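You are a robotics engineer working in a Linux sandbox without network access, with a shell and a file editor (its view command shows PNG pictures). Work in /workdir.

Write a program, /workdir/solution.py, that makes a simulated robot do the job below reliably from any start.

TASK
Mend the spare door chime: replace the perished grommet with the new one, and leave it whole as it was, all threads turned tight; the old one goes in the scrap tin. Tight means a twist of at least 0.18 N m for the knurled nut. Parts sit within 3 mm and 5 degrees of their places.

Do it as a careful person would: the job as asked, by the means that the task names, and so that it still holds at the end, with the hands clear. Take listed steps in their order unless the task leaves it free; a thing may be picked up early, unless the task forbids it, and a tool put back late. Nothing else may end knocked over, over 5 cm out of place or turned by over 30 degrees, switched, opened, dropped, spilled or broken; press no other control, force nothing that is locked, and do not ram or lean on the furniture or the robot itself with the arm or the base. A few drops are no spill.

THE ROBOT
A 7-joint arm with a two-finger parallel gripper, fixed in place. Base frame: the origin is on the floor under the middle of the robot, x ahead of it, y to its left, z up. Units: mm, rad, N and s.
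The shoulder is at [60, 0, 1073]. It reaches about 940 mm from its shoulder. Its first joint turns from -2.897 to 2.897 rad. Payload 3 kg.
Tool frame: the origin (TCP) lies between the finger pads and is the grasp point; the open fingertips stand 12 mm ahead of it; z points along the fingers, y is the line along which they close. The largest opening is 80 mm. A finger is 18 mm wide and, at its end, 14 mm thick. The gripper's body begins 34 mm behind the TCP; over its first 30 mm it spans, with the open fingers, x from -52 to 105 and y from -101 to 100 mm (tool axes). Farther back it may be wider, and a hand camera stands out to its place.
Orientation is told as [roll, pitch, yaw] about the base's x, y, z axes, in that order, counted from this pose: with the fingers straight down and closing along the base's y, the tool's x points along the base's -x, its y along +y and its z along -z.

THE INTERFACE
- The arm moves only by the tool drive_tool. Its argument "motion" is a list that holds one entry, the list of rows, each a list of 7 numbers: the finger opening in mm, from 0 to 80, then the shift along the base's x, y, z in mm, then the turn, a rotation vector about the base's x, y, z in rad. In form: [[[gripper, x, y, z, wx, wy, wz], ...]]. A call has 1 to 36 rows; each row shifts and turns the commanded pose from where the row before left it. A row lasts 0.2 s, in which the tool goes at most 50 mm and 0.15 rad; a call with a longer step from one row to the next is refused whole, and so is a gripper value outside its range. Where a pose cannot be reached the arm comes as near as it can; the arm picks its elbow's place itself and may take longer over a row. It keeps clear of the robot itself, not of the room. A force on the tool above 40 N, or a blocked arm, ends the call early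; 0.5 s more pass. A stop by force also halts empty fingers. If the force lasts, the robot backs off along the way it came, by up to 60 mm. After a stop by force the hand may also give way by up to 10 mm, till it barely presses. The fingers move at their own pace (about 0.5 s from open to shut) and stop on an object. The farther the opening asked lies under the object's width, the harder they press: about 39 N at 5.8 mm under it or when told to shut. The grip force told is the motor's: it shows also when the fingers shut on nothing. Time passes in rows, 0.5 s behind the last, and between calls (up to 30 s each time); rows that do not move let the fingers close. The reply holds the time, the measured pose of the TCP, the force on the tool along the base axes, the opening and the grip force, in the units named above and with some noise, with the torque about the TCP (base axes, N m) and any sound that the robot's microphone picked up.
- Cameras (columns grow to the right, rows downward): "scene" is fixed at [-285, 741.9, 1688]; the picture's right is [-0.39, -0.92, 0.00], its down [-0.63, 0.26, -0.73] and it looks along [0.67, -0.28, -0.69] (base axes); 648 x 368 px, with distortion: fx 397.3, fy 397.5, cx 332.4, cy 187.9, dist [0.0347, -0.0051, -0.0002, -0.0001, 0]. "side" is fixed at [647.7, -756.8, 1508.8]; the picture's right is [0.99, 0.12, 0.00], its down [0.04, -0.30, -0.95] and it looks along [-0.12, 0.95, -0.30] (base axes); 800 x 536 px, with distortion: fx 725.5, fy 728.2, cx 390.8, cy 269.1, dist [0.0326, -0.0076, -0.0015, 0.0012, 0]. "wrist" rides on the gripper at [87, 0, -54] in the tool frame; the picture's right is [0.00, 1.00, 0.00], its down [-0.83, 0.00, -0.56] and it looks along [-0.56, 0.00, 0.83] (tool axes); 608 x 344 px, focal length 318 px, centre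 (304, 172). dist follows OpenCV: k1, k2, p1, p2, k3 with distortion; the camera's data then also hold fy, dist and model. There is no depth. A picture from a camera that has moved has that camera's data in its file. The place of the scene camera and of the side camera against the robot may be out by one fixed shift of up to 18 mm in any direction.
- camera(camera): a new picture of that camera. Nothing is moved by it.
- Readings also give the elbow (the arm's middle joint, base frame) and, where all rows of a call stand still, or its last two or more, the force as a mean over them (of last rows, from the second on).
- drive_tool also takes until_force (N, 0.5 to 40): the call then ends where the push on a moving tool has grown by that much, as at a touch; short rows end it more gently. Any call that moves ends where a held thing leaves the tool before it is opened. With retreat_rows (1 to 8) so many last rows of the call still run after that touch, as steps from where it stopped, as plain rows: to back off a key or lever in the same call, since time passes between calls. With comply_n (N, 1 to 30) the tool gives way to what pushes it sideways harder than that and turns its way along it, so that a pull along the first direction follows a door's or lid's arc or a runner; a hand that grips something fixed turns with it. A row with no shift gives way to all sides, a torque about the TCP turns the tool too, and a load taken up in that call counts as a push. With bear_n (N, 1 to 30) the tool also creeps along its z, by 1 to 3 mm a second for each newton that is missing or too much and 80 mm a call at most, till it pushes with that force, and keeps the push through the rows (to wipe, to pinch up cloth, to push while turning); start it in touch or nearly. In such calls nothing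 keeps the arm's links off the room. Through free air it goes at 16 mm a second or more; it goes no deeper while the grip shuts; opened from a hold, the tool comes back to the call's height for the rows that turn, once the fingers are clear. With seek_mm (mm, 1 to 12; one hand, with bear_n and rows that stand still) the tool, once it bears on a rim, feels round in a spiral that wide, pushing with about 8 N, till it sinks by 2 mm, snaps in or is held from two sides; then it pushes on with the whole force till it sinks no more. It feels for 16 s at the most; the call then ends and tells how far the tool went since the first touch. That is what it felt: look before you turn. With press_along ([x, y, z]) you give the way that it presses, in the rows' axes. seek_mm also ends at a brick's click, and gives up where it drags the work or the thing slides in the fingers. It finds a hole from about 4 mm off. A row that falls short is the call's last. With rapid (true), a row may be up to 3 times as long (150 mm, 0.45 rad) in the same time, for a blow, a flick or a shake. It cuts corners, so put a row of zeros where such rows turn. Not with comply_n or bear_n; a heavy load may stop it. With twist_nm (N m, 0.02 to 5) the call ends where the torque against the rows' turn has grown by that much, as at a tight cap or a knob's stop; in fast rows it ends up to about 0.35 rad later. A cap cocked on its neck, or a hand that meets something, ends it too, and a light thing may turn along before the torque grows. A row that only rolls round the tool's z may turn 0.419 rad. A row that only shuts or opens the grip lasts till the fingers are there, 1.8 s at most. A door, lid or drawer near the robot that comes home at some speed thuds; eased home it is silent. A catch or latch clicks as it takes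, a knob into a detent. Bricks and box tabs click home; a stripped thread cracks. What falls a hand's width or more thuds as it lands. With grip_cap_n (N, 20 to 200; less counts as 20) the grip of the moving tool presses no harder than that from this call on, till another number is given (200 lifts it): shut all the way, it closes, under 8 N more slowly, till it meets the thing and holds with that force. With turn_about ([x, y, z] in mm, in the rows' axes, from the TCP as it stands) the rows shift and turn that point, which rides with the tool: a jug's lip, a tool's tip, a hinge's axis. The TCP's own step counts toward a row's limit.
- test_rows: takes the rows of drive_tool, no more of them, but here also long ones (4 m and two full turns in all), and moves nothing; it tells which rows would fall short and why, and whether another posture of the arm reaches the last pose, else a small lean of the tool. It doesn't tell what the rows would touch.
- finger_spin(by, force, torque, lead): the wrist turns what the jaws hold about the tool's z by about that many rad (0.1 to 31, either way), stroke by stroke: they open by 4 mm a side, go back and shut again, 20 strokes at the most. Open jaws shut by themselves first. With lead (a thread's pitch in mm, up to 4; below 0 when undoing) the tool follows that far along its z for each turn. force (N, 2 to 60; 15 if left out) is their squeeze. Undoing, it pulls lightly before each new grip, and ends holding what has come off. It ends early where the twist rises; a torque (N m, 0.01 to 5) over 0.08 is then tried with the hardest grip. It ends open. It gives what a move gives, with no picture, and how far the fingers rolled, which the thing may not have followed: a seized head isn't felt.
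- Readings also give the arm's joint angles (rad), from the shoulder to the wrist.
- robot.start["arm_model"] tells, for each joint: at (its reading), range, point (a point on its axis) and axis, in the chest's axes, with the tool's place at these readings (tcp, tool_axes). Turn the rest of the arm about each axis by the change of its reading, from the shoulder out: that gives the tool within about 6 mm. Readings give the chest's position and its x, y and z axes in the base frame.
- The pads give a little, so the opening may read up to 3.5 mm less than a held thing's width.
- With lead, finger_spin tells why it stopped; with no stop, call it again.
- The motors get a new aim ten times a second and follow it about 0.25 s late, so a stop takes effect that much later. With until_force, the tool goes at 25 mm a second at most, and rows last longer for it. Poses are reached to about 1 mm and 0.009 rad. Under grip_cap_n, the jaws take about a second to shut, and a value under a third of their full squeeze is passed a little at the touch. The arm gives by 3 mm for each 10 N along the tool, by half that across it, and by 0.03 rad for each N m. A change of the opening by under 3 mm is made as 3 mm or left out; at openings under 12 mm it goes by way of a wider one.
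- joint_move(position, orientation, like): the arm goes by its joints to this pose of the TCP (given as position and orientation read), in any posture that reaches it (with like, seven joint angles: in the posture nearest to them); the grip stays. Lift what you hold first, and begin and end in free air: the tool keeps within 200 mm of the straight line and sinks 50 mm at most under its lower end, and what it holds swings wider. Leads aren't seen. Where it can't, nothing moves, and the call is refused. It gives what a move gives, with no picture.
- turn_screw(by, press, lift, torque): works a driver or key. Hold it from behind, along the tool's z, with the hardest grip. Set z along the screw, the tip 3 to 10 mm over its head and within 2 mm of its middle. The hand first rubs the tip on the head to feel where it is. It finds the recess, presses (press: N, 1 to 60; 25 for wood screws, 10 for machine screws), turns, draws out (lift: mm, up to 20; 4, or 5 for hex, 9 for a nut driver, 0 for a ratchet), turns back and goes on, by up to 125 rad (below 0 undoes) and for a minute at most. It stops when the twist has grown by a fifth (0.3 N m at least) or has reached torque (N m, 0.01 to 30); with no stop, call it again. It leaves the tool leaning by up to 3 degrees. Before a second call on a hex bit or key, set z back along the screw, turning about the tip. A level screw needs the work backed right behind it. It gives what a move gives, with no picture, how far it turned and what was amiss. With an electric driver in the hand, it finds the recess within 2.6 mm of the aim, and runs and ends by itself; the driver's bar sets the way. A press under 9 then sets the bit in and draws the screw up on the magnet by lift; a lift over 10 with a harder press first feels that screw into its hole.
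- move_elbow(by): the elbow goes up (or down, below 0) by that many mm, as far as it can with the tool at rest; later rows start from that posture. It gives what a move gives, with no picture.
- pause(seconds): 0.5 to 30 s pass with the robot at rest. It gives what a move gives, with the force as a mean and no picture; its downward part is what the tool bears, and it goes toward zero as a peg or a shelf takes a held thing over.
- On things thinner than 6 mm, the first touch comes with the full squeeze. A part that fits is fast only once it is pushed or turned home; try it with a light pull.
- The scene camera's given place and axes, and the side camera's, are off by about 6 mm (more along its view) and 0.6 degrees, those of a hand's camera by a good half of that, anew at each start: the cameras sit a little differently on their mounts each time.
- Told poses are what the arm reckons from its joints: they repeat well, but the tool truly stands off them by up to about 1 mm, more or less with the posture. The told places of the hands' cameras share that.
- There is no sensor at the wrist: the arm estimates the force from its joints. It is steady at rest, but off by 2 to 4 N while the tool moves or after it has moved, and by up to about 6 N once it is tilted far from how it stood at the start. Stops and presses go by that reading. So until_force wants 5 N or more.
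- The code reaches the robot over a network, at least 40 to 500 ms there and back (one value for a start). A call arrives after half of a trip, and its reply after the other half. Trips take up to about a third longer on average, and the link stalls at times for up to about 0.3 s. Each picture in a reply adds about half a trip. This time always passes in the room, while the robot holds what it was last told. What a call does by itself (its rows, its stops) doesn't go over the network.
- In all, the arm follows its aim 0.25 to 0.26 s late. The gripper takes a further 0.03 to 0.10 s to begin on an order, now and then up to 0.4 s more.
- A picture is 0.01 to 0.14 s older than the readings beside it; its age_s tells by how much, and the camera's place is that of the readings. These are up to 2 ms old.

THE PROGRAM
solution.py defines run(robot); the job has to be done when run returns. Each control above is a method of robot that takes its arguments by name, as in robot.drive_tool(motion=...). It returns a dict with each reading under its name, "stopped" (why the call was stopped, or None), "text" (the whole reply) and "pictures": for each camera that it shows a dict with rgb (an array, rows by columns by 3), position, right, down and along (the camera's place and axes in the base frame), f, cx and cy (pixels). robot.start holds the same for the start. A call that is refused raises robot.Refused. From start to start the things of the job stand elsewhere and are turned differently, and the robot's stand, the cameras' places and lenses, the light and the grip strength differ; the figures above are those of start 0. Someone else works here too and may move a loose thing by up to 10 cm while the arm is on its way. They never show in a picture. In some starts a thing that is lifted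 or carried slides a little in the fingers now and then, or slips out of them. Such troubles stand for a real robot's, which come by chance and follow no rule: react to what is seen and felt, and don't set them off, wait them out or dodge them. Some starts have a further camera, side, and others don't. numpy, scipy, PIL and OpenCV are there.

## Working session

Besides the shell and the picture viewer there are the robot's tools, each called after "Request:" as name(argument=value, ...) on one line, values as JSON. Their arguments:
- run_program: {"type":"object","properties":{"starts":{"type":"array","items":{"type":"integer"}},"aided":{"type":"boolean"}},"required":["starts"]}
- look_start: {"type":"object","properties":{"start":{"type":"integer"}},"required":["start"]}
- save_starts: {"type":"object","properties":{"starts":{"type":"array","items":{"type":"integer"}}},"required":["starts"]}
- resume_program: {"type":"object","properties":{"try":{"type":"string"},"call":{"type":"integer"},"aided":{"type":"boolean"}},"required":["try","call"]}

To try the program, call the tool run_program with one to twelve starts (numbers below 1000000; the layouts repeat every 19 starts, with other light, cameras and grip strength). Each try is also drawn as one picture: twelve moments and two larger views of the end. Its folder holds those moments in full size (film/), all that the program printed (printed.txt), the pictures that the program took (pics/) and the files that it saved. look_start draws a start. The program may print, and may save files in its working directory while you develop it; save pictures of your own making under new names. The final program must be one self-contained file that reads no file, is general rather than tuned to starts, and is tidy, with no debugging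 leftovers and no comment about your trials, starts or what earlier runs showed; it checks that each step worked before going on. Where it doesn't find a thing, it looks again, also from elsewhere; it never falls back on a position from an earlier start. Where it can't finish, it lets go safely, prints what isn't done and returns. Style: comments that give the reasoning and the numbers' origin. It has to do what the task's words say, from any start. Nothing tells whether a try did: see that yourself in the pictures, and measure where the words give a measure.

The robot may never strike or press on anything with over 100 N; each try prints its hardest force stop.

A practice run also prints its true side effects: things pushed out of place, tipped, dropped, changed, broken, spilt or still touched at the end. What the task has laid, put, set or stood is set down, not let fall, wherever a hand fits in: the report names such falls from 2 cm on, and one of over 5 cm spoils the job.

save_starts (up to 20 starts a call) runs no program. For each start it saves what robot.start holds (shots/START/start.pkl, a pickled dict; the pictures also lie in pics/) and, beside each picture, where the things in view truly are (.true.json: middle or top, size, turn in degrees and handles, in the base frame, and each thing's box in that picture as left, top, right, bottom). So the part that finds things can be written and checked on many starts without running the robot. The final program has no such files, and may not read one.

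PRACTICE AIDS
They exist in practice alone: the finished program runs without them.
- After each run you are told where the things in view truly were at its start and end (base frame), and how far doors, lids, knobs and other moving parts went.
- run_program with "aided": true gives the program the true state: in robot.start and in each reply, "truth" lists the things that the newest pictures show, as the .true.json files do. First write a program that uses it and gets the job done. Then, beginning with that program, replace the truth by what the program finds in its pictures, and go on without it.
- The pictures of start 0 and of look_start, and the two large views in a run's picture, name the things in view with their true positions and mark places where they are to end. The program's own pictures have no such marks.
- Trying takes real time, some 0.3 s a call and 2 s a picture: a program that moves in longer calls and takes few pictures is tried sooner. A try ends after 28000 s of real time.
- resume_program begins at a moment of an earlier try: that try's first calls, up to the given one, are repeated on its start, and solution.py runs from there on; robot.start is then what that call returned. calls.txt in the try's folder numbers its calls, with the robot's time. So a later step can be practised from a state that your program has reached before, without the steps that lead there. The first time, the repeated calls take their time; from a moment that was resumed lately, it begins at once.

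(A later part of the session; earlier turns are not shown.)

View /workdir/runs/020_start1/film.png

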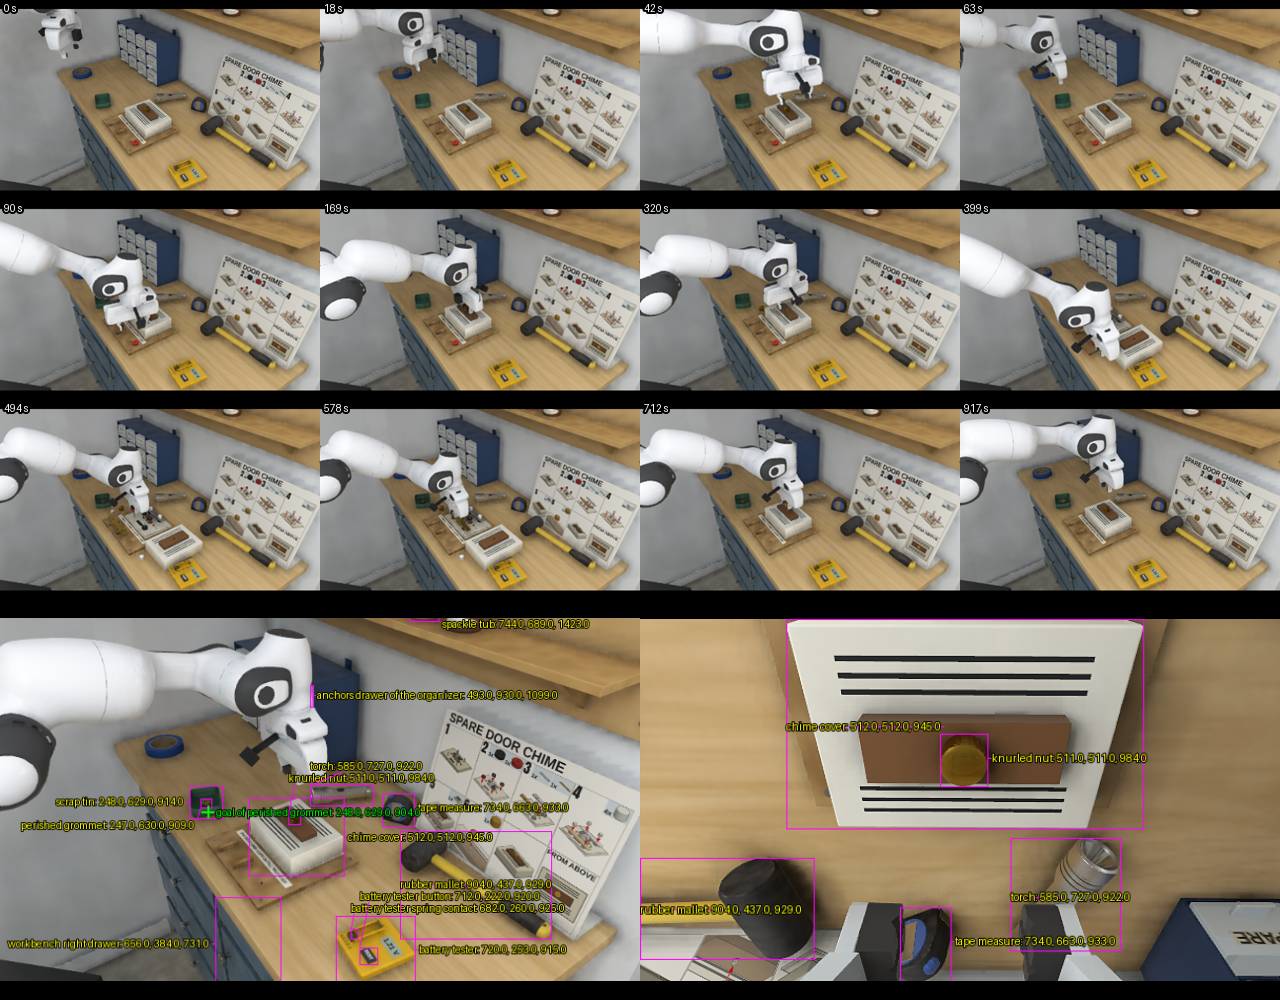

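```bash
cd /workdir/dev; wc -l src/*.py; cat src/a_base.py src/b_view.py
```

```text
  211 src/a_base.py
  244 src/b_view.py
  228 src/c_parts.py
  121 src/d_bench.py
  437 src/e_hand.py
  404 src/f_job.py
 1645 total
"""Mend the door chime: swap its perished grommet for the new one.

The chime is taken apart from the top (nut, cover, two keeper caps, tone bar,
old grommet) and built up again in the reverse order, as its sheet shows.

All places are in the work frame unless said otherwise: the origin is on the
bench top under the chime's stud, x runs along the chime to the right, y away
from the robot and z up. Units are mm, rad and N.
"""
from functools import cached_property

import cv2
import numpy as np
from scipy import ndimage
from scipy.spatial.transform import Rotation

UP = np.array([0., 0., 1.])
FINGERS_DOWN = np.diag([-1., 1., -1.])
FACING = np.pi / 2       # hand yaw with its camera on the robot's side
SHOULDER = np.array([60., 0., 1073.])       # base frame
TIPS = 12.               # the fingertips stand this far ahead of the TCP
LENS = np.array([87., 0., -54.])            # hand camera, tool frame


class Trouble(Exception):
    """A step did not work; the text says what was seen or felt."""


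class Slipped(Trouble):
    """The held part is no longer between the fingers."""


def turn(vector):
    return Rotation.from_rotvec(vector).as_matrix()


def about_z(angle):
    return turn(UP * angle)


def attitude(yaw, tilt=0.):
    """Tool axes; the fingers close level, and tilt > 0 raises the camera."""
    return about_z(yaw) @ turn([0., tilt, 0.]) @ FINGERS_DOWN


def unit(vectors):
    size = np.linalg.norm(vectors, axis=-1, keepdims=True)
    return vectors / np.maximum(size, 1e-9)


def wrap(angle, period=2 * np.pi):
    return (angle + period / 2) % period - period / 2


def at_height(point, z):
    return np.array([point[0], point[1], z], float)


def apart(a, b):
    """Distance between two places, seen from above."""
    return float(np.hypot(a[0] - b[0], a[1] - b[1]))


class Frame:
    """The work frame in the base frame, and the hand camera's mount error."""

    def __init__(self, values):
        self.values = np.array(values, float)
        self.mount_turn, self.mount_shift = self.values[:3], self.values[3:6]
        self.origin, self.heading = self.values[6:9], self.values[9]
        self.axes = about_z(self.heading)

    def from_base(self, point):
        return (point - self.origin) @ self.axes

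    def to_base(self, point):
        return self.axes @ point + self.origin


BASE = Frame(np.zeros(10))


class Arm:
    """Straight-line moves to poses given as place, yaw and tilt."""

    ROW_TURN = 0.12      # of the 0.15 rad that a row may turn
    # Joint 7 reads about (bearing from the shoulder - yaw) and runs from
    # -3.65 to 2.08, so the yaw stays within 2.86 of (bearing + 0.785).
    YAW_MIDDLE = 0.785

    def __init__(self, robot):
        self.robot, self.frame = robot, BASE
        self.held_width = None
        self.read(robot.start)
        self.opening = self.width
        self.resync()

    def read(self, reply):
        self.reply = reply
        self.width = reply['width']
        self.heard = ' '.join(line for line in reply['text'].splitlines()
                              if line.startswith('heard'))
        return reply

    @property
    def position(self):
        return self.frame.from_base(np.array(self.reply['position']))

    @property
    def axes(self):
        told = Rotation.from_euler('xyz', self.reply['orientation'])
        return self.frame.axes.T @ told.as_matrix() @ FINGERS_DOWN

    @property
    def force(self):
        return np.array(self.reply['ft_force']) @ self.frame.axes

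    def bearing(self, point):
        return np.arctan2(*(point - self.frame.from_base(SHOULDER))[1::-1])

    def resync(self):
        """Take the measured pose as the commanded one."""
        self.aim, self.aim_axes = self.position, self.axes
        yaw = np.arctan2(-self.aim_axes[0, 1], self.aim_axes[1, 1])
        by_joint = self.bearing(self.aim) - self.reply['joint angles'][6]
        self.yaw = by_joint + wrap(yaw - by_joint)
        self.tilt = np.arcsin(self.aim_axes[2, 0])

    def set_frame(self, frame):
        change = about_z(self.frame.heading - frame.heading)
        self.aim = frame.from_base(self.frame.to_base(self.aim))
        self.aim_axes = change @ self.aim_axes
        self.yaw += wrap(self.frame.heading - frame.heading)
        self.frame = frame
        self.yaw = self.unwind(self.aim, self.yaw)

    def unwind(self, position, yaw):
        """The same yaw, wound so as to lie between joint 7's stops."""
        middle = self.bearing(position) + self.YAW_MIDDLE
        return middle + wrap(yaw - middle)

    def rows(self, poses, step, row_turn):
        """Rows from the commanded pose through the given ones."""
        rows = []
        here, axes = self.frame.to_base(self.aim), self.frame.axes @ self.aim_axes
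        start = np.array([*self.aim, self.yaw, self.tilt])
        for position, yaw, tilt in poses:
            end = np.array([*position, yaw, tilt])
            count = max(1, np.linalg.norm((end - start)[:3]) / step,
                        np.linalg.norm((end - start)[3:]) / row_turn)
            for pose in np.linspace(start, end, int(np.ceil(count)) + 1)[1:]:
                # Each row makes up for the rounding of the one before it.
                shift = (self.frame.to_base(pose[:3]) - here).round(1)
                spin = Rotation.from_matrix(
                    self.frame.axes @ attitude(*pose[3:]) @ axes.T).as_rotvec().round(3)
                rows.append([float(x) for x in (self.opening, *shift, *spin)])
                here, axes = here + shift, turn(spin) @ axes
            start = end
        return rows

    def can_reach(self, poses):
        rows = self.rows(poses, 250., 0.5)[:36]
        return 'would fall short' not in self.robot.test_rows(motion=[rows])

    def drive(self, rows, **options):
        """Run rows; False if they were stopped."""
        for first in range(0, len(rows), 36):
            self.read(self.robot.drive_tool(motion=[rows[first:first + 36]],
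                                            **options))
            if self.held_width and self.width < self.held_width - 8:
                self.held_width = None
                self.resync()
                raise Slipped('the part left the fingers')
            if self.reply['stopped']:
                return False
        return True

    def follow(self, poses, step=45., give=6.):
        """Go through poses; `give` is how far short the tool may end."""
        if self.drive(self.rows(poses, step, self.ROW_TURN)):
            self.aim, self.yaw, self.tilt = poses[-1]
            self.aim_axes = attitude(self.yaw, self.tilt)
            if np.linalg.norm(self.position - self.aim) < give:
                return
        self.resync()
        raise Trouble(self.reply['stopped'] or 'the arm fell short of a pose')

    def shift(self, by, **options):
        self.follow([(self.aim + by, self.yaw, self.tilt)], **options)

    def feel_to(self, z, force=6., step=2., aside=(0., 0.)):
        """Sink or rise to height z; True if something resisted on the way."""
        goal = at_height(self.aim[:2] + aside, z)
        rows = self.rows([(goal, self.yaw, self.tilt)], step, self.ROW_TURN)
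        arrived = self.drive(rows, until_force=force)
        self.aim = goal if arrived else at_height(goal, self.position[2])
        self.aim_axes = attitude(self.yaw, self.tilt)
        return not arrived

    def rest(self, rows=2, **options):
        self.drive([[float(self.opening)] + [0.] * 6] * rows, **options)

    def set_fingers(self, opening, gently=False):
        self.opening, self.held_width = opening, None
        self.rest(4 if gently else 2, grip_cap_n=20 if gently else 200)

    def look(self):
        # A picture may be 0.14 s old, and the arm creeps just after a move.
        self.rest(1)
        picture = self.robot.camera(camera='wrist')['pictures']['wrist']
        return View(picture, self.frame, self.width)


# ------------------------------------------------------------------ pictures

def sample(image, pixels):
    """Interpolated values at (column, row) places; zero outside the image."""
    flat = pixels.reshape(-1, 2).astype(np.float32)
    grid = np.resize(flat, (len(flat) // 1024 + 1, 1024, 2))
    values = cv2.remap(image, grid, None, cv2.INTER_LINEAR)
    depth = image.shape[2:]
    return values.reshape(-1, *depth)[:len(flat)].reshape(
        pixels.shape[:-1] + depth)


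def finger_points(opening):
    """Corners of the two fingers in the tool frame."""
    # (z, half width, thickness): a finger grows thicker towards its root.
    sections = (TIPS, 9, 14), (-8, 9, 16), (-36, 11, 28)
    return np.array([[(x, side * (opening / 2 + y), z)
                      for z, half, thick in sections
                      for x in (-half, half) for y in (0, thick)]
                     for side in (-1, 1)], float)


class View:
    """A picture and its camera's pose in a frame."""

    def __init__(self, picture, frame, opening=None):
        self.picture, self.frame, self.opening = picture, frame, opening
        told = np.transpose([picture[k] for k in ('right', 'down', 'along')])
        told = Rotation.from_matrix(told).as_matrix()
        self.position = frame.from_base(picture['position']
                                        + told @ frame.mount_shift)
        self.axes = frame.axes.T @ told @ turn(frame.mount_turn)
        self.edge_maps, self.likeness = {}, {}

    def moved_to(self, frame):
        return View(self.picture, frame, self.opening)

    def pixels(self, rays):
        """Pixel places of points given in the camera's own axes."""
        camera = self.picture
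        flat = rays[..., :2] / np.maximum(rays[..., 2:], 1e-3)
        if 'dist' in camera:
            # The radial terms are enough for the fixed cameras' rough use.
            square = np.minimum((flat ** 2).sum(-1, keepdims=True), 2.)
            k1, k2 = camera['dist'][:2]
            flat = flat * (1 + k1 * square + k2 * square ** 2)
        focal = camera['f'], camera.get('fy', camera['f'])
        return flat * focal + (camera['cx'] - 0.5, camera['cy'] - 0.5)

    def project(self, points):
        return self.pixels((points - self.position) @ self.axes)

    @cached_property
    def rgb(self):
        return self.picture['rgb'].astype(np.float32)

    @cached_property
    def clear(self):
        """1 where the picture is not covered by the fingers."""
        mask = np.ones(self.rgb.shape[:2], np.float32)
        if self.opening is not None:
            # The camera's right, down and along in tool axes, as specified.
            axes = np.transpose([(0, 1, 0), (-.83, 0, -.56), (-.56, 0, .83)])
            for finger in finger_points(self.opening):
                rays = (finger - LENS) @ axes - self.frame.mount_shift
                shape = self.pixels(rays @ turn(self.frame.mount_turn))
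                hull = cv2.convexHull(shape.round().astype(np.int32))
                cv2.fillConvexPoly(mask, hull, 0.)
        return cv2.erode(mask, np.ones((7, 7)), borderValue=0)

    @cached_property
    def tint(self):
        """Log red/green, log blue/green and log brightness of each pixel."""
        # The added 8 grey levels keep the grain in dark places from counting.
        red, green, blue = cv2.split(np.log(
            cv2.GaussianBlur(self.rgb, (0, 0), 0.8) + 8))
        return cv2.merge([red - green, blue - green, green])

    def edges(self, blur):
        """Structure tensor (xx, xy, yy) of the log colours at one scale."""
        if blur not in self.edge_maps:
            smooth = cv2.GaussianBlur(np.log(self.rgb + 24), (0, 0), blur)
            dy, dx = (d * blur for d in np.gradient(smooth, axis=(0, 1)))
            self.edge_maps[blur] = cv2.merge([
                (a * b).sum(-1) for a, b in ((dx, dx), (dx, dy), (dy, dy))])
        return self.edge_maps[blur]


# ----------------------------------------------------------------- the chime
# Its sizes were measured from hand camera pictures and by touch.

BOARD_TOP = 12.
BOARD = (-128, 128, -165, 85)                    # x from, to, y from, to
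LABEL = (-115.2, 115.2, -93.5, -76.3)            # white, on the board
FLANGE, FLANGE_TOP = (-95, 95, -70, 70), 14.5    # of the chime's base
PLATE_TOP = 22.                                  # the grommets lie on it
SHELL, SHELL_TOP = (-92, 92, -67, 67), 61.1      # the cover
RIB, RIB_TOP = (-60, 60, -20, 20), 75.
STRIPES = [(-70, 70, side * y - 1.42, side * y + 1.42)
           for side in (-1, 1) for y in (32.42, 41.42, 50.42)]
STUD_TOP = 85.


def corners(rectangle, z=0.):
    x0, x1, y0, y1 = rectangle
    return np.array([(x0, y0, z), (x1, y0, z), (x1, y1, z), (x0, y1, z)], float)


def outline(rectangle, z, spacing):
    """Points on a level rectangle's sides, and their outward normals."""
    points, normals = [], []
    ends = corners(rectangle, z)
    for start, end in zip(ends, np.roll(ends, -1, axis=0)):
        count = max(1, int(np.linalg.norm(end - start) / spacing))
        points += list(np.linspace(start, end, 2 * count + 1)[1::2])
        normals += [np.cross(unit(end - start), UP)] * count
    return np.array(points), np.array(normals)


def match_chime(view, middle, reach, cell, headings, bench):
    """Best (correlation, frame) of the closed chime in one picture.

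    The picture is laid flat at the heights of the board and of the cover,
    and both layers are correlated at once with the chime's light and dark
    fields. Blue is used: in it wood is dark and white is bright.
    """
    layers = ((BOARD_TOP, [((-128, 128, -165, -70), .25), (LABEL, .8)]),
              (SHELL_TOP, [(SHELL, 1.), (RIB, .15)]
               + [((-70, 70, y - 10, y + 10), .7) for y in (-41.4, 41.4)]))
    steps = np.arange(-reach, reach, cell)
    x, y = np.meshgrid(middle[0] + steps, middle[1] + steps)
    blue = view.rgb[..., 2].copy()
    flats = [sample(blue, view.project(np.dstack([x, y, 0 * x + bench + z])))
             for z, _ in layers]
    half = int(210 / cell)
    best = -1., BASE
    for heading in headings:
        patterns = np.zeros((len(layers), 2 * half + 1, 2 * half + 1), 'f4')
        for pattern, (_, fields) in zip(patterns, layers):
            for field, shade in fields:
                shape = (corners(field) @ about_z(heading).T)[:, :2]
                cv2.fillConvexPoly(pattern, ((shape / cell + half) * 16)
                                   .astype(np.int32), shade, shift=4)
        masks = (patterns > 0).astype('f4')
        patterns = (patterns - patterns.sum() / masks.sum()) * masks
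        product, total, squares = (
            sum(cv2.filter2D(flat ** power, -1, kernel)
                for flat, kernel in zip(flats, kernels))
            for power, kernels in ((1, patterns), (1, masks), (2, masks)))
        # 10 grey levels of added spread keep even surfaces from scoring.
        spread = squares - total ** 2 / masks.sum() + 100 * masks.sum()
        score = product / np.sqrt(spread * (patterns ** 2).sum())
        # The label's side is the one that faces the robot.
        score[y * np.cos(heading) - x * np.sin(heading) < 200] = -1
        top = np.unravel_index(score.argmax(), score.shape)
        if score[top] > best[0]:
            best = score[top], Frame([0] * 6 + [x[top], y[top], bench, heading])
    return best


def chime_edges(closed):
    """Points on sharp edges of the chime, with normals to the lighter side."""
    fields = [(LABEL, BOARD_TOP, -1)]
    fields += ([(stripe, SHELL_TOP, 1) for stripe in STRIPES] if closed
               else [(FLANGE, FLANGE_TOP, -1)])
    lines = [(*outline(field, z, 9.), sign) for field, z, sign in fields]
    return (np.vstack([points for points, _, _ in lines]),
            np.vstack([normals * sign for _, normals, sign in lines]))


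def measure_edges(view, points, normals, search):
    """Find each edge within `search` px; gives (points, pixels, normals)."""
    pixels = view.project(points)
    along = unit(view.project(points + np.cross(normals, UP)) - pixels)
    across = along[:, ::-1] * (1, -1)
    lighter = ((view.project(points + normals) - pixels) * across).sum(1)
    across *= np.sign(lighter)[:, None]
    steps = np.arange(-search - 2, search + 2.1, 0.25)
    line = pixels[:, None] + steps[:, None] * across[:, None]
    profile = sum(ndimage.map_coordinates(
        view.rgb[..., 2], (line + k * along[:, None]).T[::-1], order=1).T
        for k in (-1, 0, 1)) / 3
    slope = ndimage.gaussian_filter1d(profile, 2.5, order=1) * 4
    before, here, after = slope[:, 7:-9], slope[:, 8:-8], slope[:, 9:-7]
    peaks = here * (here >= before) * (here > after)
    top = (np.arange(len(points)),
           (peaks * np.exp(-0.5 * (steps[8:-8] / search) ** 2)).argmax(1))
    bend = np.minimum(before[top] - 2 * here[top] + after[top], -1e-6)
    offset = steps[8:-8][top[1]] + 0.125 * (before[top] - after[top]) / bend
    # Grain makes slopes of 1 to 3 grey levels a pixel, the edges 15 and more.
    good = (peaks[top] > 6) & (sample(view.clear, pixels) > 0.9)
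    return points[good], (pixels + offset[:, None] * across)[good], across[good]


def snap_to_edges(view, frame, points, normals):
    """The frame, shifted by up to 18 mm to where the edges fit best.

    The stripes repeat every 9 mm, so a local fit alone could end one off.
    """
    steps = np.arange(-18, 18.1, 1.)
    shifts = np.array([(x, y, 0) for x in steps for y in steps])
    view = view.moved_to(frame)
    blue = view.rgb[..., 2].copy()
    light, dark = (view.project(points + shifts[:, None] + side * normals)
                   for side in (1.4, -1.4))
    contrast = np.tanh((sample(blue, light) - sample(blue, dark)) / 40)
    best = (contrast * sample(view.clear, dark)).sum(1).argmax()
    return Frame([*frame.values[:6], *frame.to_base(shifts[best]),
                  frame.heading])


def fit_frame(views, frame, leeway, closed=True):
    """Fit the chime's edges in hand camera views; gives (frame, share).

    `leeway` says how far each of the frame's ten values is expected to be
    out; `share` is the part of the edge points in view that then fit.
    """
    points, normals = chime_edges(closed)
    basis = np.diag(leeway)[np.flatnonzero(leeway)]
    change, identity = np.zeros(len(basis)), np.eye(len(basis))
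    views = [view.moved_to(snap_to_edges(view, frame, points, normals))
             for view in views]

    def misses(trial):
        tried = Frame(frame.values + trial @ basis)
        return np.concatenate([
            ((view.moved_to(tried).project(p) - pixels) * across).sum(1)
            for view, (p, pixels, across) in zip(views, found)])

    for search in (4, 3, 2, 2):
        found = [measure_edges(view, points, normals, search) for view in views]
        for scale in (16, 2, 0.5):      # Gauss-Newton, with Cauchy weights
            miss = misses(change)
            slopes = np.transpose([(misses(change + 1e-3 * step) - miss) / 1e-3
                                   for step in identity])
            weighed = slopes.T / (1 + (miss / scale) ** 2)
            change -= np.linalg.solve(weighed @ slopes + identity,
                                      weighed @ miss + change)
        fitted = Frame(frame.values + change @ basis)
        views = [view.moved_to(fitted) for view in views]
    seen = sum(sample(view.clear, view.project(points)).sum() for view in views)
    return fitted, (abs(misses(change)) < 1.5).sum() / max(seen, 30)
```

```bash
cd /workdir/dev; cat src/c_parts.py src/d_bench.py
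```

```text
# ----------------------------------------------------------------- the parts
# Tints as in View.tint, measured against the white of the cover. They held
# to 0.03 in colour and 0.3 in brightness under all the lights seen.

WHITE = (0., 0.02, -0.1)
WOOD = (0.17, -0.29, -0.3)
BRASS = (0.27, -1.04, -0.8)
STEEL = (0., 0.03, -0.5)
RED = (1.05, -0.13, -1.25)
TAN = (0.23, -0.32, -0.75)
BLACK = (0., 0.1, -1.3)
GREEN = (-0.39, -0.13, -0.95)


def likeness(tints, tint):
    """From 0 to 1: how much the tints look like the given one."""
    # Stronger colours vary more with shade and gloss.
    colour = 0.06 + 0.2 * np.hypot(tint[0], tint[1])
    off = (tints - np.float32(tint)) / np.float32((colour, colour, 0.7))
    return np.exp(-0.5 * (off ** 2).sum(-1))


def circle(radius, z, degrees):
    """Points on a level circle, and their tangents."""
    x, y = np.cos(np.radians(degrees)), np.sin(np.radians(degrees))
    return np.c_[radius * x, radius * y, 0 * x + z], np.c_[-y, x, 0 * x]


def sides(rectangle, z, spacing):
    points, normals = outline(rectangle, z, spacing)
    return points, np.cross(UP, normals)


class Shape:
    """How a part looks and what room it takes, about its own middle.

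    edges: lists of (points, tangents); inside, outside: points that have and
    that lack its tint; solids: clouds whose hulls it fills; grip: the middle
    of the place to hold it by (with the camera on its +x side), `grip_size`
    wide and high; gap: the room that the open fingers leave on each side.
    """
    round = through = False

    def __init__(self, size, tint, edges, inside, outside, solids,
                 grip=(0, 0, 0), grip_size=None, gap=5.):
        self.size, self.tint, self.solids = np.array(size, float), tint, solids
        self.grip = np.array(grip, float)
        self.grip_width, self.grip_height = grip_size or size[1:]
        self.opening = self.grip_width + 2 * gap
        self.points, self.tangents = map(np.vstack, zip(*edges))
        self.inside, self.outside = np.vstack(inside), np.vstack(outside)


class Round(Shape):
    """A short cylinder, drawn with its top and its x side to the camera."""
    round = True

    def __init__(self, diameter, height, tint, bevels, through=False):
        self.through = through      # a hole right through: either way up
        r, z = diameter / 2, height / 2
        whole, near = np.arange(0, 360, 20), np.arange(-70, 71, 20)
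        flanks = np.array([(0.1 * r, side * r, level * z)
                           for side in (-1, 1) for level in (-0.5, 0.5)])
        top, bottom = bevels        # how far inside each rim its edge is seen
        edges = [circle(r - top, z - top, whole),
                 circle(r - bottom, bottom - z, near), (flanks, [UP] * 4)]
        if through:
            edges.append(circle(3., z, whole[::3]))
        super().__init__(
            (diameter, diameter, height), tint, edges,
            [circle(0.7 * r, z, whole[::2])[0], circle(r, 0, near[1:-1])[0]],
            [circle(r + 3, z, near + 180)[0], circle(r + 3, -z, near)[0]],
            [np.vstack([circle(r, level, whole)[0] for level in (-z, z)])])


def block(rectangle, bottom, top):
    return np.vstack([corners(rectangle, bottom), corners(rectangle, top)])


def bar_shape(length, peg, tint):
    face = -length / 2, length / 2, -10, 10
    holes = [(points + (x, 0, 0), tangents) for x in (-peg, peg)
             for points, tangents in [circle(3.2, 3, np.arange(0, 360, 20))]]
    ends = [(np.array([(x, y, 3) for x in face[:2] for y in (-7, -3, 3, 7)]),
             [(0, 1, 0)] * 8)]
    # Held in its middle, the hand's body would come down on the stud; and
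    # opened wider, a finger would come down on a coil.
    return Shape((length, 20, 6), tint, [sides(face, 3, 8)] + holes + ends,
                 [outline(np.add(face, (3, -3, 4, -4)), 3, 12)[0]],
                 [outline(np.add(face, (-6, 6, -6, 6)), 0, 12)[0]],
                 [block(face, -3, 3)], grip=(-26, 0, 0), gap=3.2)


def cover_shape():
    shell, rib = SHELL_TOP - 45, RIB_TOP - 45       # its middle sits 45 high
    ends = np.array([(x, (stripe[2] + stripe[3]) / 2, shell)
                     for stripe in STRIPES for x in stripe[:2]])
    return Shape((184, 134, 60), WHITE,
                 [sides(stripe, shell, 30) for stripe in STRIPES]
                 + [sides(RIB, rib, 8), (ends, [(0, 1, 0)] * len(ends))],
                 [outline((-78, 78, -57, 57), shell, 20)[0]],
                 [outline((-54, 54, -15, 15), rib, 12)[0]],
                 [block(SHELL, -30, shell), block(RIB, shell, rib)],
                 grip=(0, 0, rib - 6), grip_size=(40, 12))


def tin_shape():
    rim = sides((-50, 50, -37.5, 37.5), 14, 7)
    straight = abs(rim[0][:, :2]).sum(1) < 78       # its corners are round
    walls = [(-50, 50, -37.5, -34), (-50, 50, 34, 37.5),
             (-50, -46, -37.5, 37.5), (46, 50, -37.5, 37.5)]
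    return Shape((100, 75, 28), GREEN, [(rim[0][straight], rim[1][straight])],
                 [outline((-44, 44, -31, 31), 14, 12)[0]],
                 [outline((-58, 58, -45, 45), 0, 12)[0]],
                 [block(wall, -14, 14) for wall in walls]
                 + [block((-50, 50, -37.5, 37.5), -14, -10)])


NUT = Round(26, 15, BRASS, (0.3, 0.3))      # without the 2 mm dome on its top
CAP = Round(16.4, 14, WHITE, (0.2, 0.9))
NEW, PERISHED, SOUND = (Round(26, 11, tint, (0.6, 0.6), through=True)
                        for tint in (RED, TAN, BLACK))
COVER, TIN = cover_shape(), tin_shape()
# name, shape, y of its middle, x of its pegs
BARS = (('long bar', bar_shape(160, 46, BRASS), -42., 46.),
        ('short bar', bar_shape(132, 38, STEEL), 42., 38.))


class Part:
    """A loose thing and where it was last seen; no centre while it is lost."""

    def __init__(self, name, shape, home=None):
        self.name, self.shape = name, shape
        self.home = None if home is None else np.array(home, float)
        self.centre, self.axes = self.home, np.eye(3)
        self.last_known = np.zeros(3)
        # Where it seemed to be, from above and from between the fingers, while
        # it was at home. Going by these cancels the camera's small errors.
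        self.home_seen = None

    @property
    def lean(self):
        return np.arccos(np.clip(self.axes[2, 2], -1, 1))

    @property
    def yaw(self):
        return np.arctan2(self.axes[1, 0], self.axes[0, 0])

    def is_home(self, high=2.5):
        """On its peg or stud, and not more than `high` mm above its seat."""
        return (self.centre is not None and self.home is not None
                and apart(self.centre, self.home) < 3.5 and self.lean < 0.2
                and -3 < self.centre[2] - self.home[2] < high
                and (self.shape.round or abs(self.yaw) < 0.05))

    def lose(self, near=None):
        self.last_known = self.centre if near is None else near
        self.centre = None


class Sight:
    """Finds the poses of shapes in views."""

    def __init__(self, views):
        spots = np.array([(x, y, SHELL_TOP) for x in (-80, 80)
                          for y in (-40, 0, 40)])
        self.white = np.median(np.vstack([
            sample(view.tint, pixels)[sample(view.clear, pixels) > 0.9]
            for view in views for pixels in [view.project(spots)]]), axis=0)
        self.random = np.random.default_rng(0)

    def like(self, view, tint):
        if tint not in view.likeness:
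            view.likeness[tint] = likeness(view.tint - self.white, tint)
        return view.likeness[tint]

    def rate(self, view, shape, centres, axes, blur):
        """How well each pose explains the view's edges and tints, 0 to 1."""
        if shape.round:
            toward, up = view.position - centres, axes[:, :, 2]
            up = up * np.where((toward * up).sum(1) < 0, -1, 1)[:, None]
            side = unit(np.cross(up, toward))
            axes = np.stack([np.cross(side, up), side, up], axis=2)
        origins = ((centres - view.position) @ view.axes)[:, None]
        turned = axes.transpose(0, 2, 1) @ view.axes

        def pixels(points):
            return view.pixels(origins + points @ turned)

        def mean(values, places, unseen):
            seen = sample(view.clear, places)
            return (values * seen + unseen * (1 - seen)).mean(1)

        places = pixels(shape.points)
        x, y = unit(pixels(shape.points + shape.tangents) - places).T
        xx, xy, yy = sample(view.edges(blur), places).T
        across = np.sqrt(abs(xx * y * y - 2 * xy * x * y + yy * x * x))
        along = np.sqrt(abs(xx * x * x + 2 * xy * x * y + yy * y * y))
        # An edge half counts at a slope of 0.06: some 10 % in brightness.
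        edge = np.maximum(across - along, 0).T
        edge = mean(edge / (edge + 0.06), places, 0.35)
        like = self.like(view, shape.tint)
        inside, outside = (mean(sample(like, places), places, 0.4) for places
                           in (pixels(shape.inside), pixels(shape.outside)))
        return 0.65 * edge + 0.35 * inside * (1 - 0.6 * outside)

    def fit(self, views, shape, centres, axes, spread, basis=np.eye(3)):
        """Best (rating, centre, axes) near the given poses.

        The best poses are bred with ever smaller changes, first on blurred
        edges, then on sharp ones. `spread` is the size of the first changes:
        three shifts and three turns, along and about the axes of `basis`.
        """
        centres, axes = np.reshape(centres, (-1, 3)), np.reshape(axes, (-1, 3, 3))
        for scale in 0.8 ** np.arange(17):
            blur = 2.5 if scale > 0.4 else 1.1
            rating = np.mean([self.rate(view, shape, centres, axes, blur)
                              for view in views], axis=0)
            best = np.argsort(-rating)[:20]
            result = rating[best[0]], centres[best[0]], axes[best[0]]
            parents = np.resize(best, 320)
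            change = self.random.normal(size=(320, 6)) * spread * scale
            change[:20] = 0
            centres = centres[parents] + change[:, :3] @ basis.T
            axes = turn(change[:, 3:] @ basis.T) @ axes[parents]
        return result


# ----------------------------------------------------------------- the bench

def grid(rectangle, z, spacing):
    x0, x1, y0, y1 = rectangle
    xs, ys = (np.linspace(a, b, int((b - a) / spacing) + 2)
              for a, b in ((x0, x1), (y0, y1)))
    return np.array([(x, y, z) for x in xs for y in ys])


def spot(x, y, half):
    return x - half, x + half, y - half, y + half


# Underside of the hand above its fingers (body, box, camera, wrist), in the
# tool frame; each lies some 2 mm higher in truth.
HAND = np.vstack([grid(field, z, 7.) for field, z in (
    ((-20, 20, -101, 101), -33), ((-33, 33, -101, 101), -50),
    ((-52, -25, -18, 18), -45), ((25, 60, -18, 18), -45),
    ((60, 105, -28, 28), -35), ((-55, 55, -55, 55), -100))])

# The bar is laid on the two rests on the board, far enough to the left that
# the fingers come down between them.
RESTS, RESTS_TOP = [(x - 5, x + 5, -157, -109) for x in (-69, 0)], 24.
ON_RESTS = np.array([-35., -133., RESTS_TOP + 3])
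PEG_TOP = 50.
FIXTURES = (
    [(BOARD, BOARD_TOP), (LABEL, BOARD_TOP + 0.1), (FLANGE, FLANGE_TOP),
     ((-88, 88, -63, 63), PLATE_TOP), (spot(73, -124, 3), 24.),     # a pin
     ((-33, 33, -10, 10), 45.), (spot(0, 0, 3), STUD_TOP)]          # coils
    + [(rest, RESTS_TOP) for rest in RESTS]
    + [(spot(x, 0, 3), 52.) for x in (-22, 22)]                     # plungers
    + [(spot(x, 0, 4), 26.) for x in (-50, 50)]                     # terminals
    + [(spot(x, y, 5), BOARD_TOP + 1) for x in (-114, 114) for y in (-151, 73)]
    + [(spot(x, y, 2.5), PEG_TOP) for _, _, y, peg in BARS for x in (-peg, peg)])


def hand_points(opening):
    fingers = [ndimage.zoom(finger.reshape(3, 2, 2, 3), (3, 2, 2, 1), order=1)
               for finger in finger_points(opening)]
    return np.vstack([HAND, np.reshape(fingers, (-1, 3))])


def disc(radius):
    return cv2.getStructuringElement(cv2.MORPH_ELLIPSE, (2 * radius + 1,) * 2)


class Bench:
    """A height map of the bench top and of all that stands on it."""

    CELL, CORNER, SHAPE = 2., np.array([-480., -340.]), (320, 480)
    CLUTTER = 72.       # the most that is assumed of what is not wood

    def __init__(self, views, sight):
        self.parts = []
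        rows, columns = np.indices(self.SHAPE)
        self.places = np.dstack([columns, rows]) * self.CELL + self.CORNER
        # A ray that ends on wood (or on the grommet or the tin, which are
        # mapped as parts) has passed through empty space.
        bare = [view.clear * cv2.medianBlur(np.max(
            [sight.like(view, tint) for tint in (WOOD, RED, GREEN)], axis=0), 5)
            for view in views]
        self.ground = np.zeros(self.SHAPE, np.float32)
        for z in np.arange(0., self.CLUTTER, 6.):
            level = np.dstack([self.places, 0 * rows + z])
            empty = np.max([sample(mask, view.project(level))
                            for mask, view in zip(bare, views)], axis=0) > 0.3
            # Tools lie on the bench: what is free up to 24 mm is free above.
            self.ground[~empty & ((z < 25) | (self.ground > 0))] = z + 6
        # Specks go, and so does a rim of 2 mm that blur and shadow have added.
        self.ground = cv2.dilate(cv2.erode(self.ground, disc(3)), disc(2))
        # Before the first row that is mostly wood, the bench has ended.
        beside = abs(self.places[0, :, 0]) < 200
        front = ((self.ground[:, beside] == 0).mean(1) > 0.6).argmax()
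        self.ground[:front + 14] = 0
        board = self.footprint(corners(np.add(BOARD, (-12, 12, -12, 12))))
        self.ground[board] = 0
        self.known = (self.ground == 0) & (rows >= front)
        for field, top in FIXTURES:
            self.paint(self.ground, corners(field, top))

    def cells(self, points):
        return (points[..., :2] - self.CORNER) / self.CELL

    def footprint(self, cloud):
        mask = np.zeros(self.SHAPE, np.uint8)
        hull = cv2.convexHull(self.cells(cloud).round().astype(np.int32))
        return cv2.fillConvexPoly(mask, hull, 1) > 0

    def paint(self, heights, cloud):
        np.maximum(heights, self.footprint(cloud) * cloud[:, 2].max(),
                   out=heights, casting='unsafe')

    def heights(self, without=None, margin=0.):
        heights = self.ground.copy()
        for part in self.parts:
            if part is not without and part.centre is not None:
                for solid in part.shape.solids:
                    self.paint(heights, part.centre + solid @ part.axes.T)
        return cv2.dilate(heights, disc(int(margin / self.CELL)))

    def under(self, heights, points):
        return sample(heights, self.cells(points))

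    def clearance(self, heights, cloud, positions, axes):
        """Least height over the map of a tool-frame cloud, at each pose."""
        points = positions[:, None] + cloud @ axes.transpose(0, 2, 1)
        return (points[..., 2] - self.under(heights, points)).min(1)

    def in_sight(self, heights, camera, target):
        line = target + np.outer(np.arange(10., 130., 4.), unit(camera - target))
        return (line[:, 2] > self.under(heights, line) - 2).all()

    def room(self, heights, kept_free=()):
        """How far each cell is from any step, any clutter and the edge."""
        flat = cv2.morphologyEx(heights, cv2.MORPH_GRADIENT, disc(1)) == 0
        flat &= self.known & (heights <= BOARD_TOP)
        for cloud in kept_free:
            flat &= ~self.footprint(cloud)
        return ndimage.distance_transform_edt(flat).astype('f4') * self.CELL
```

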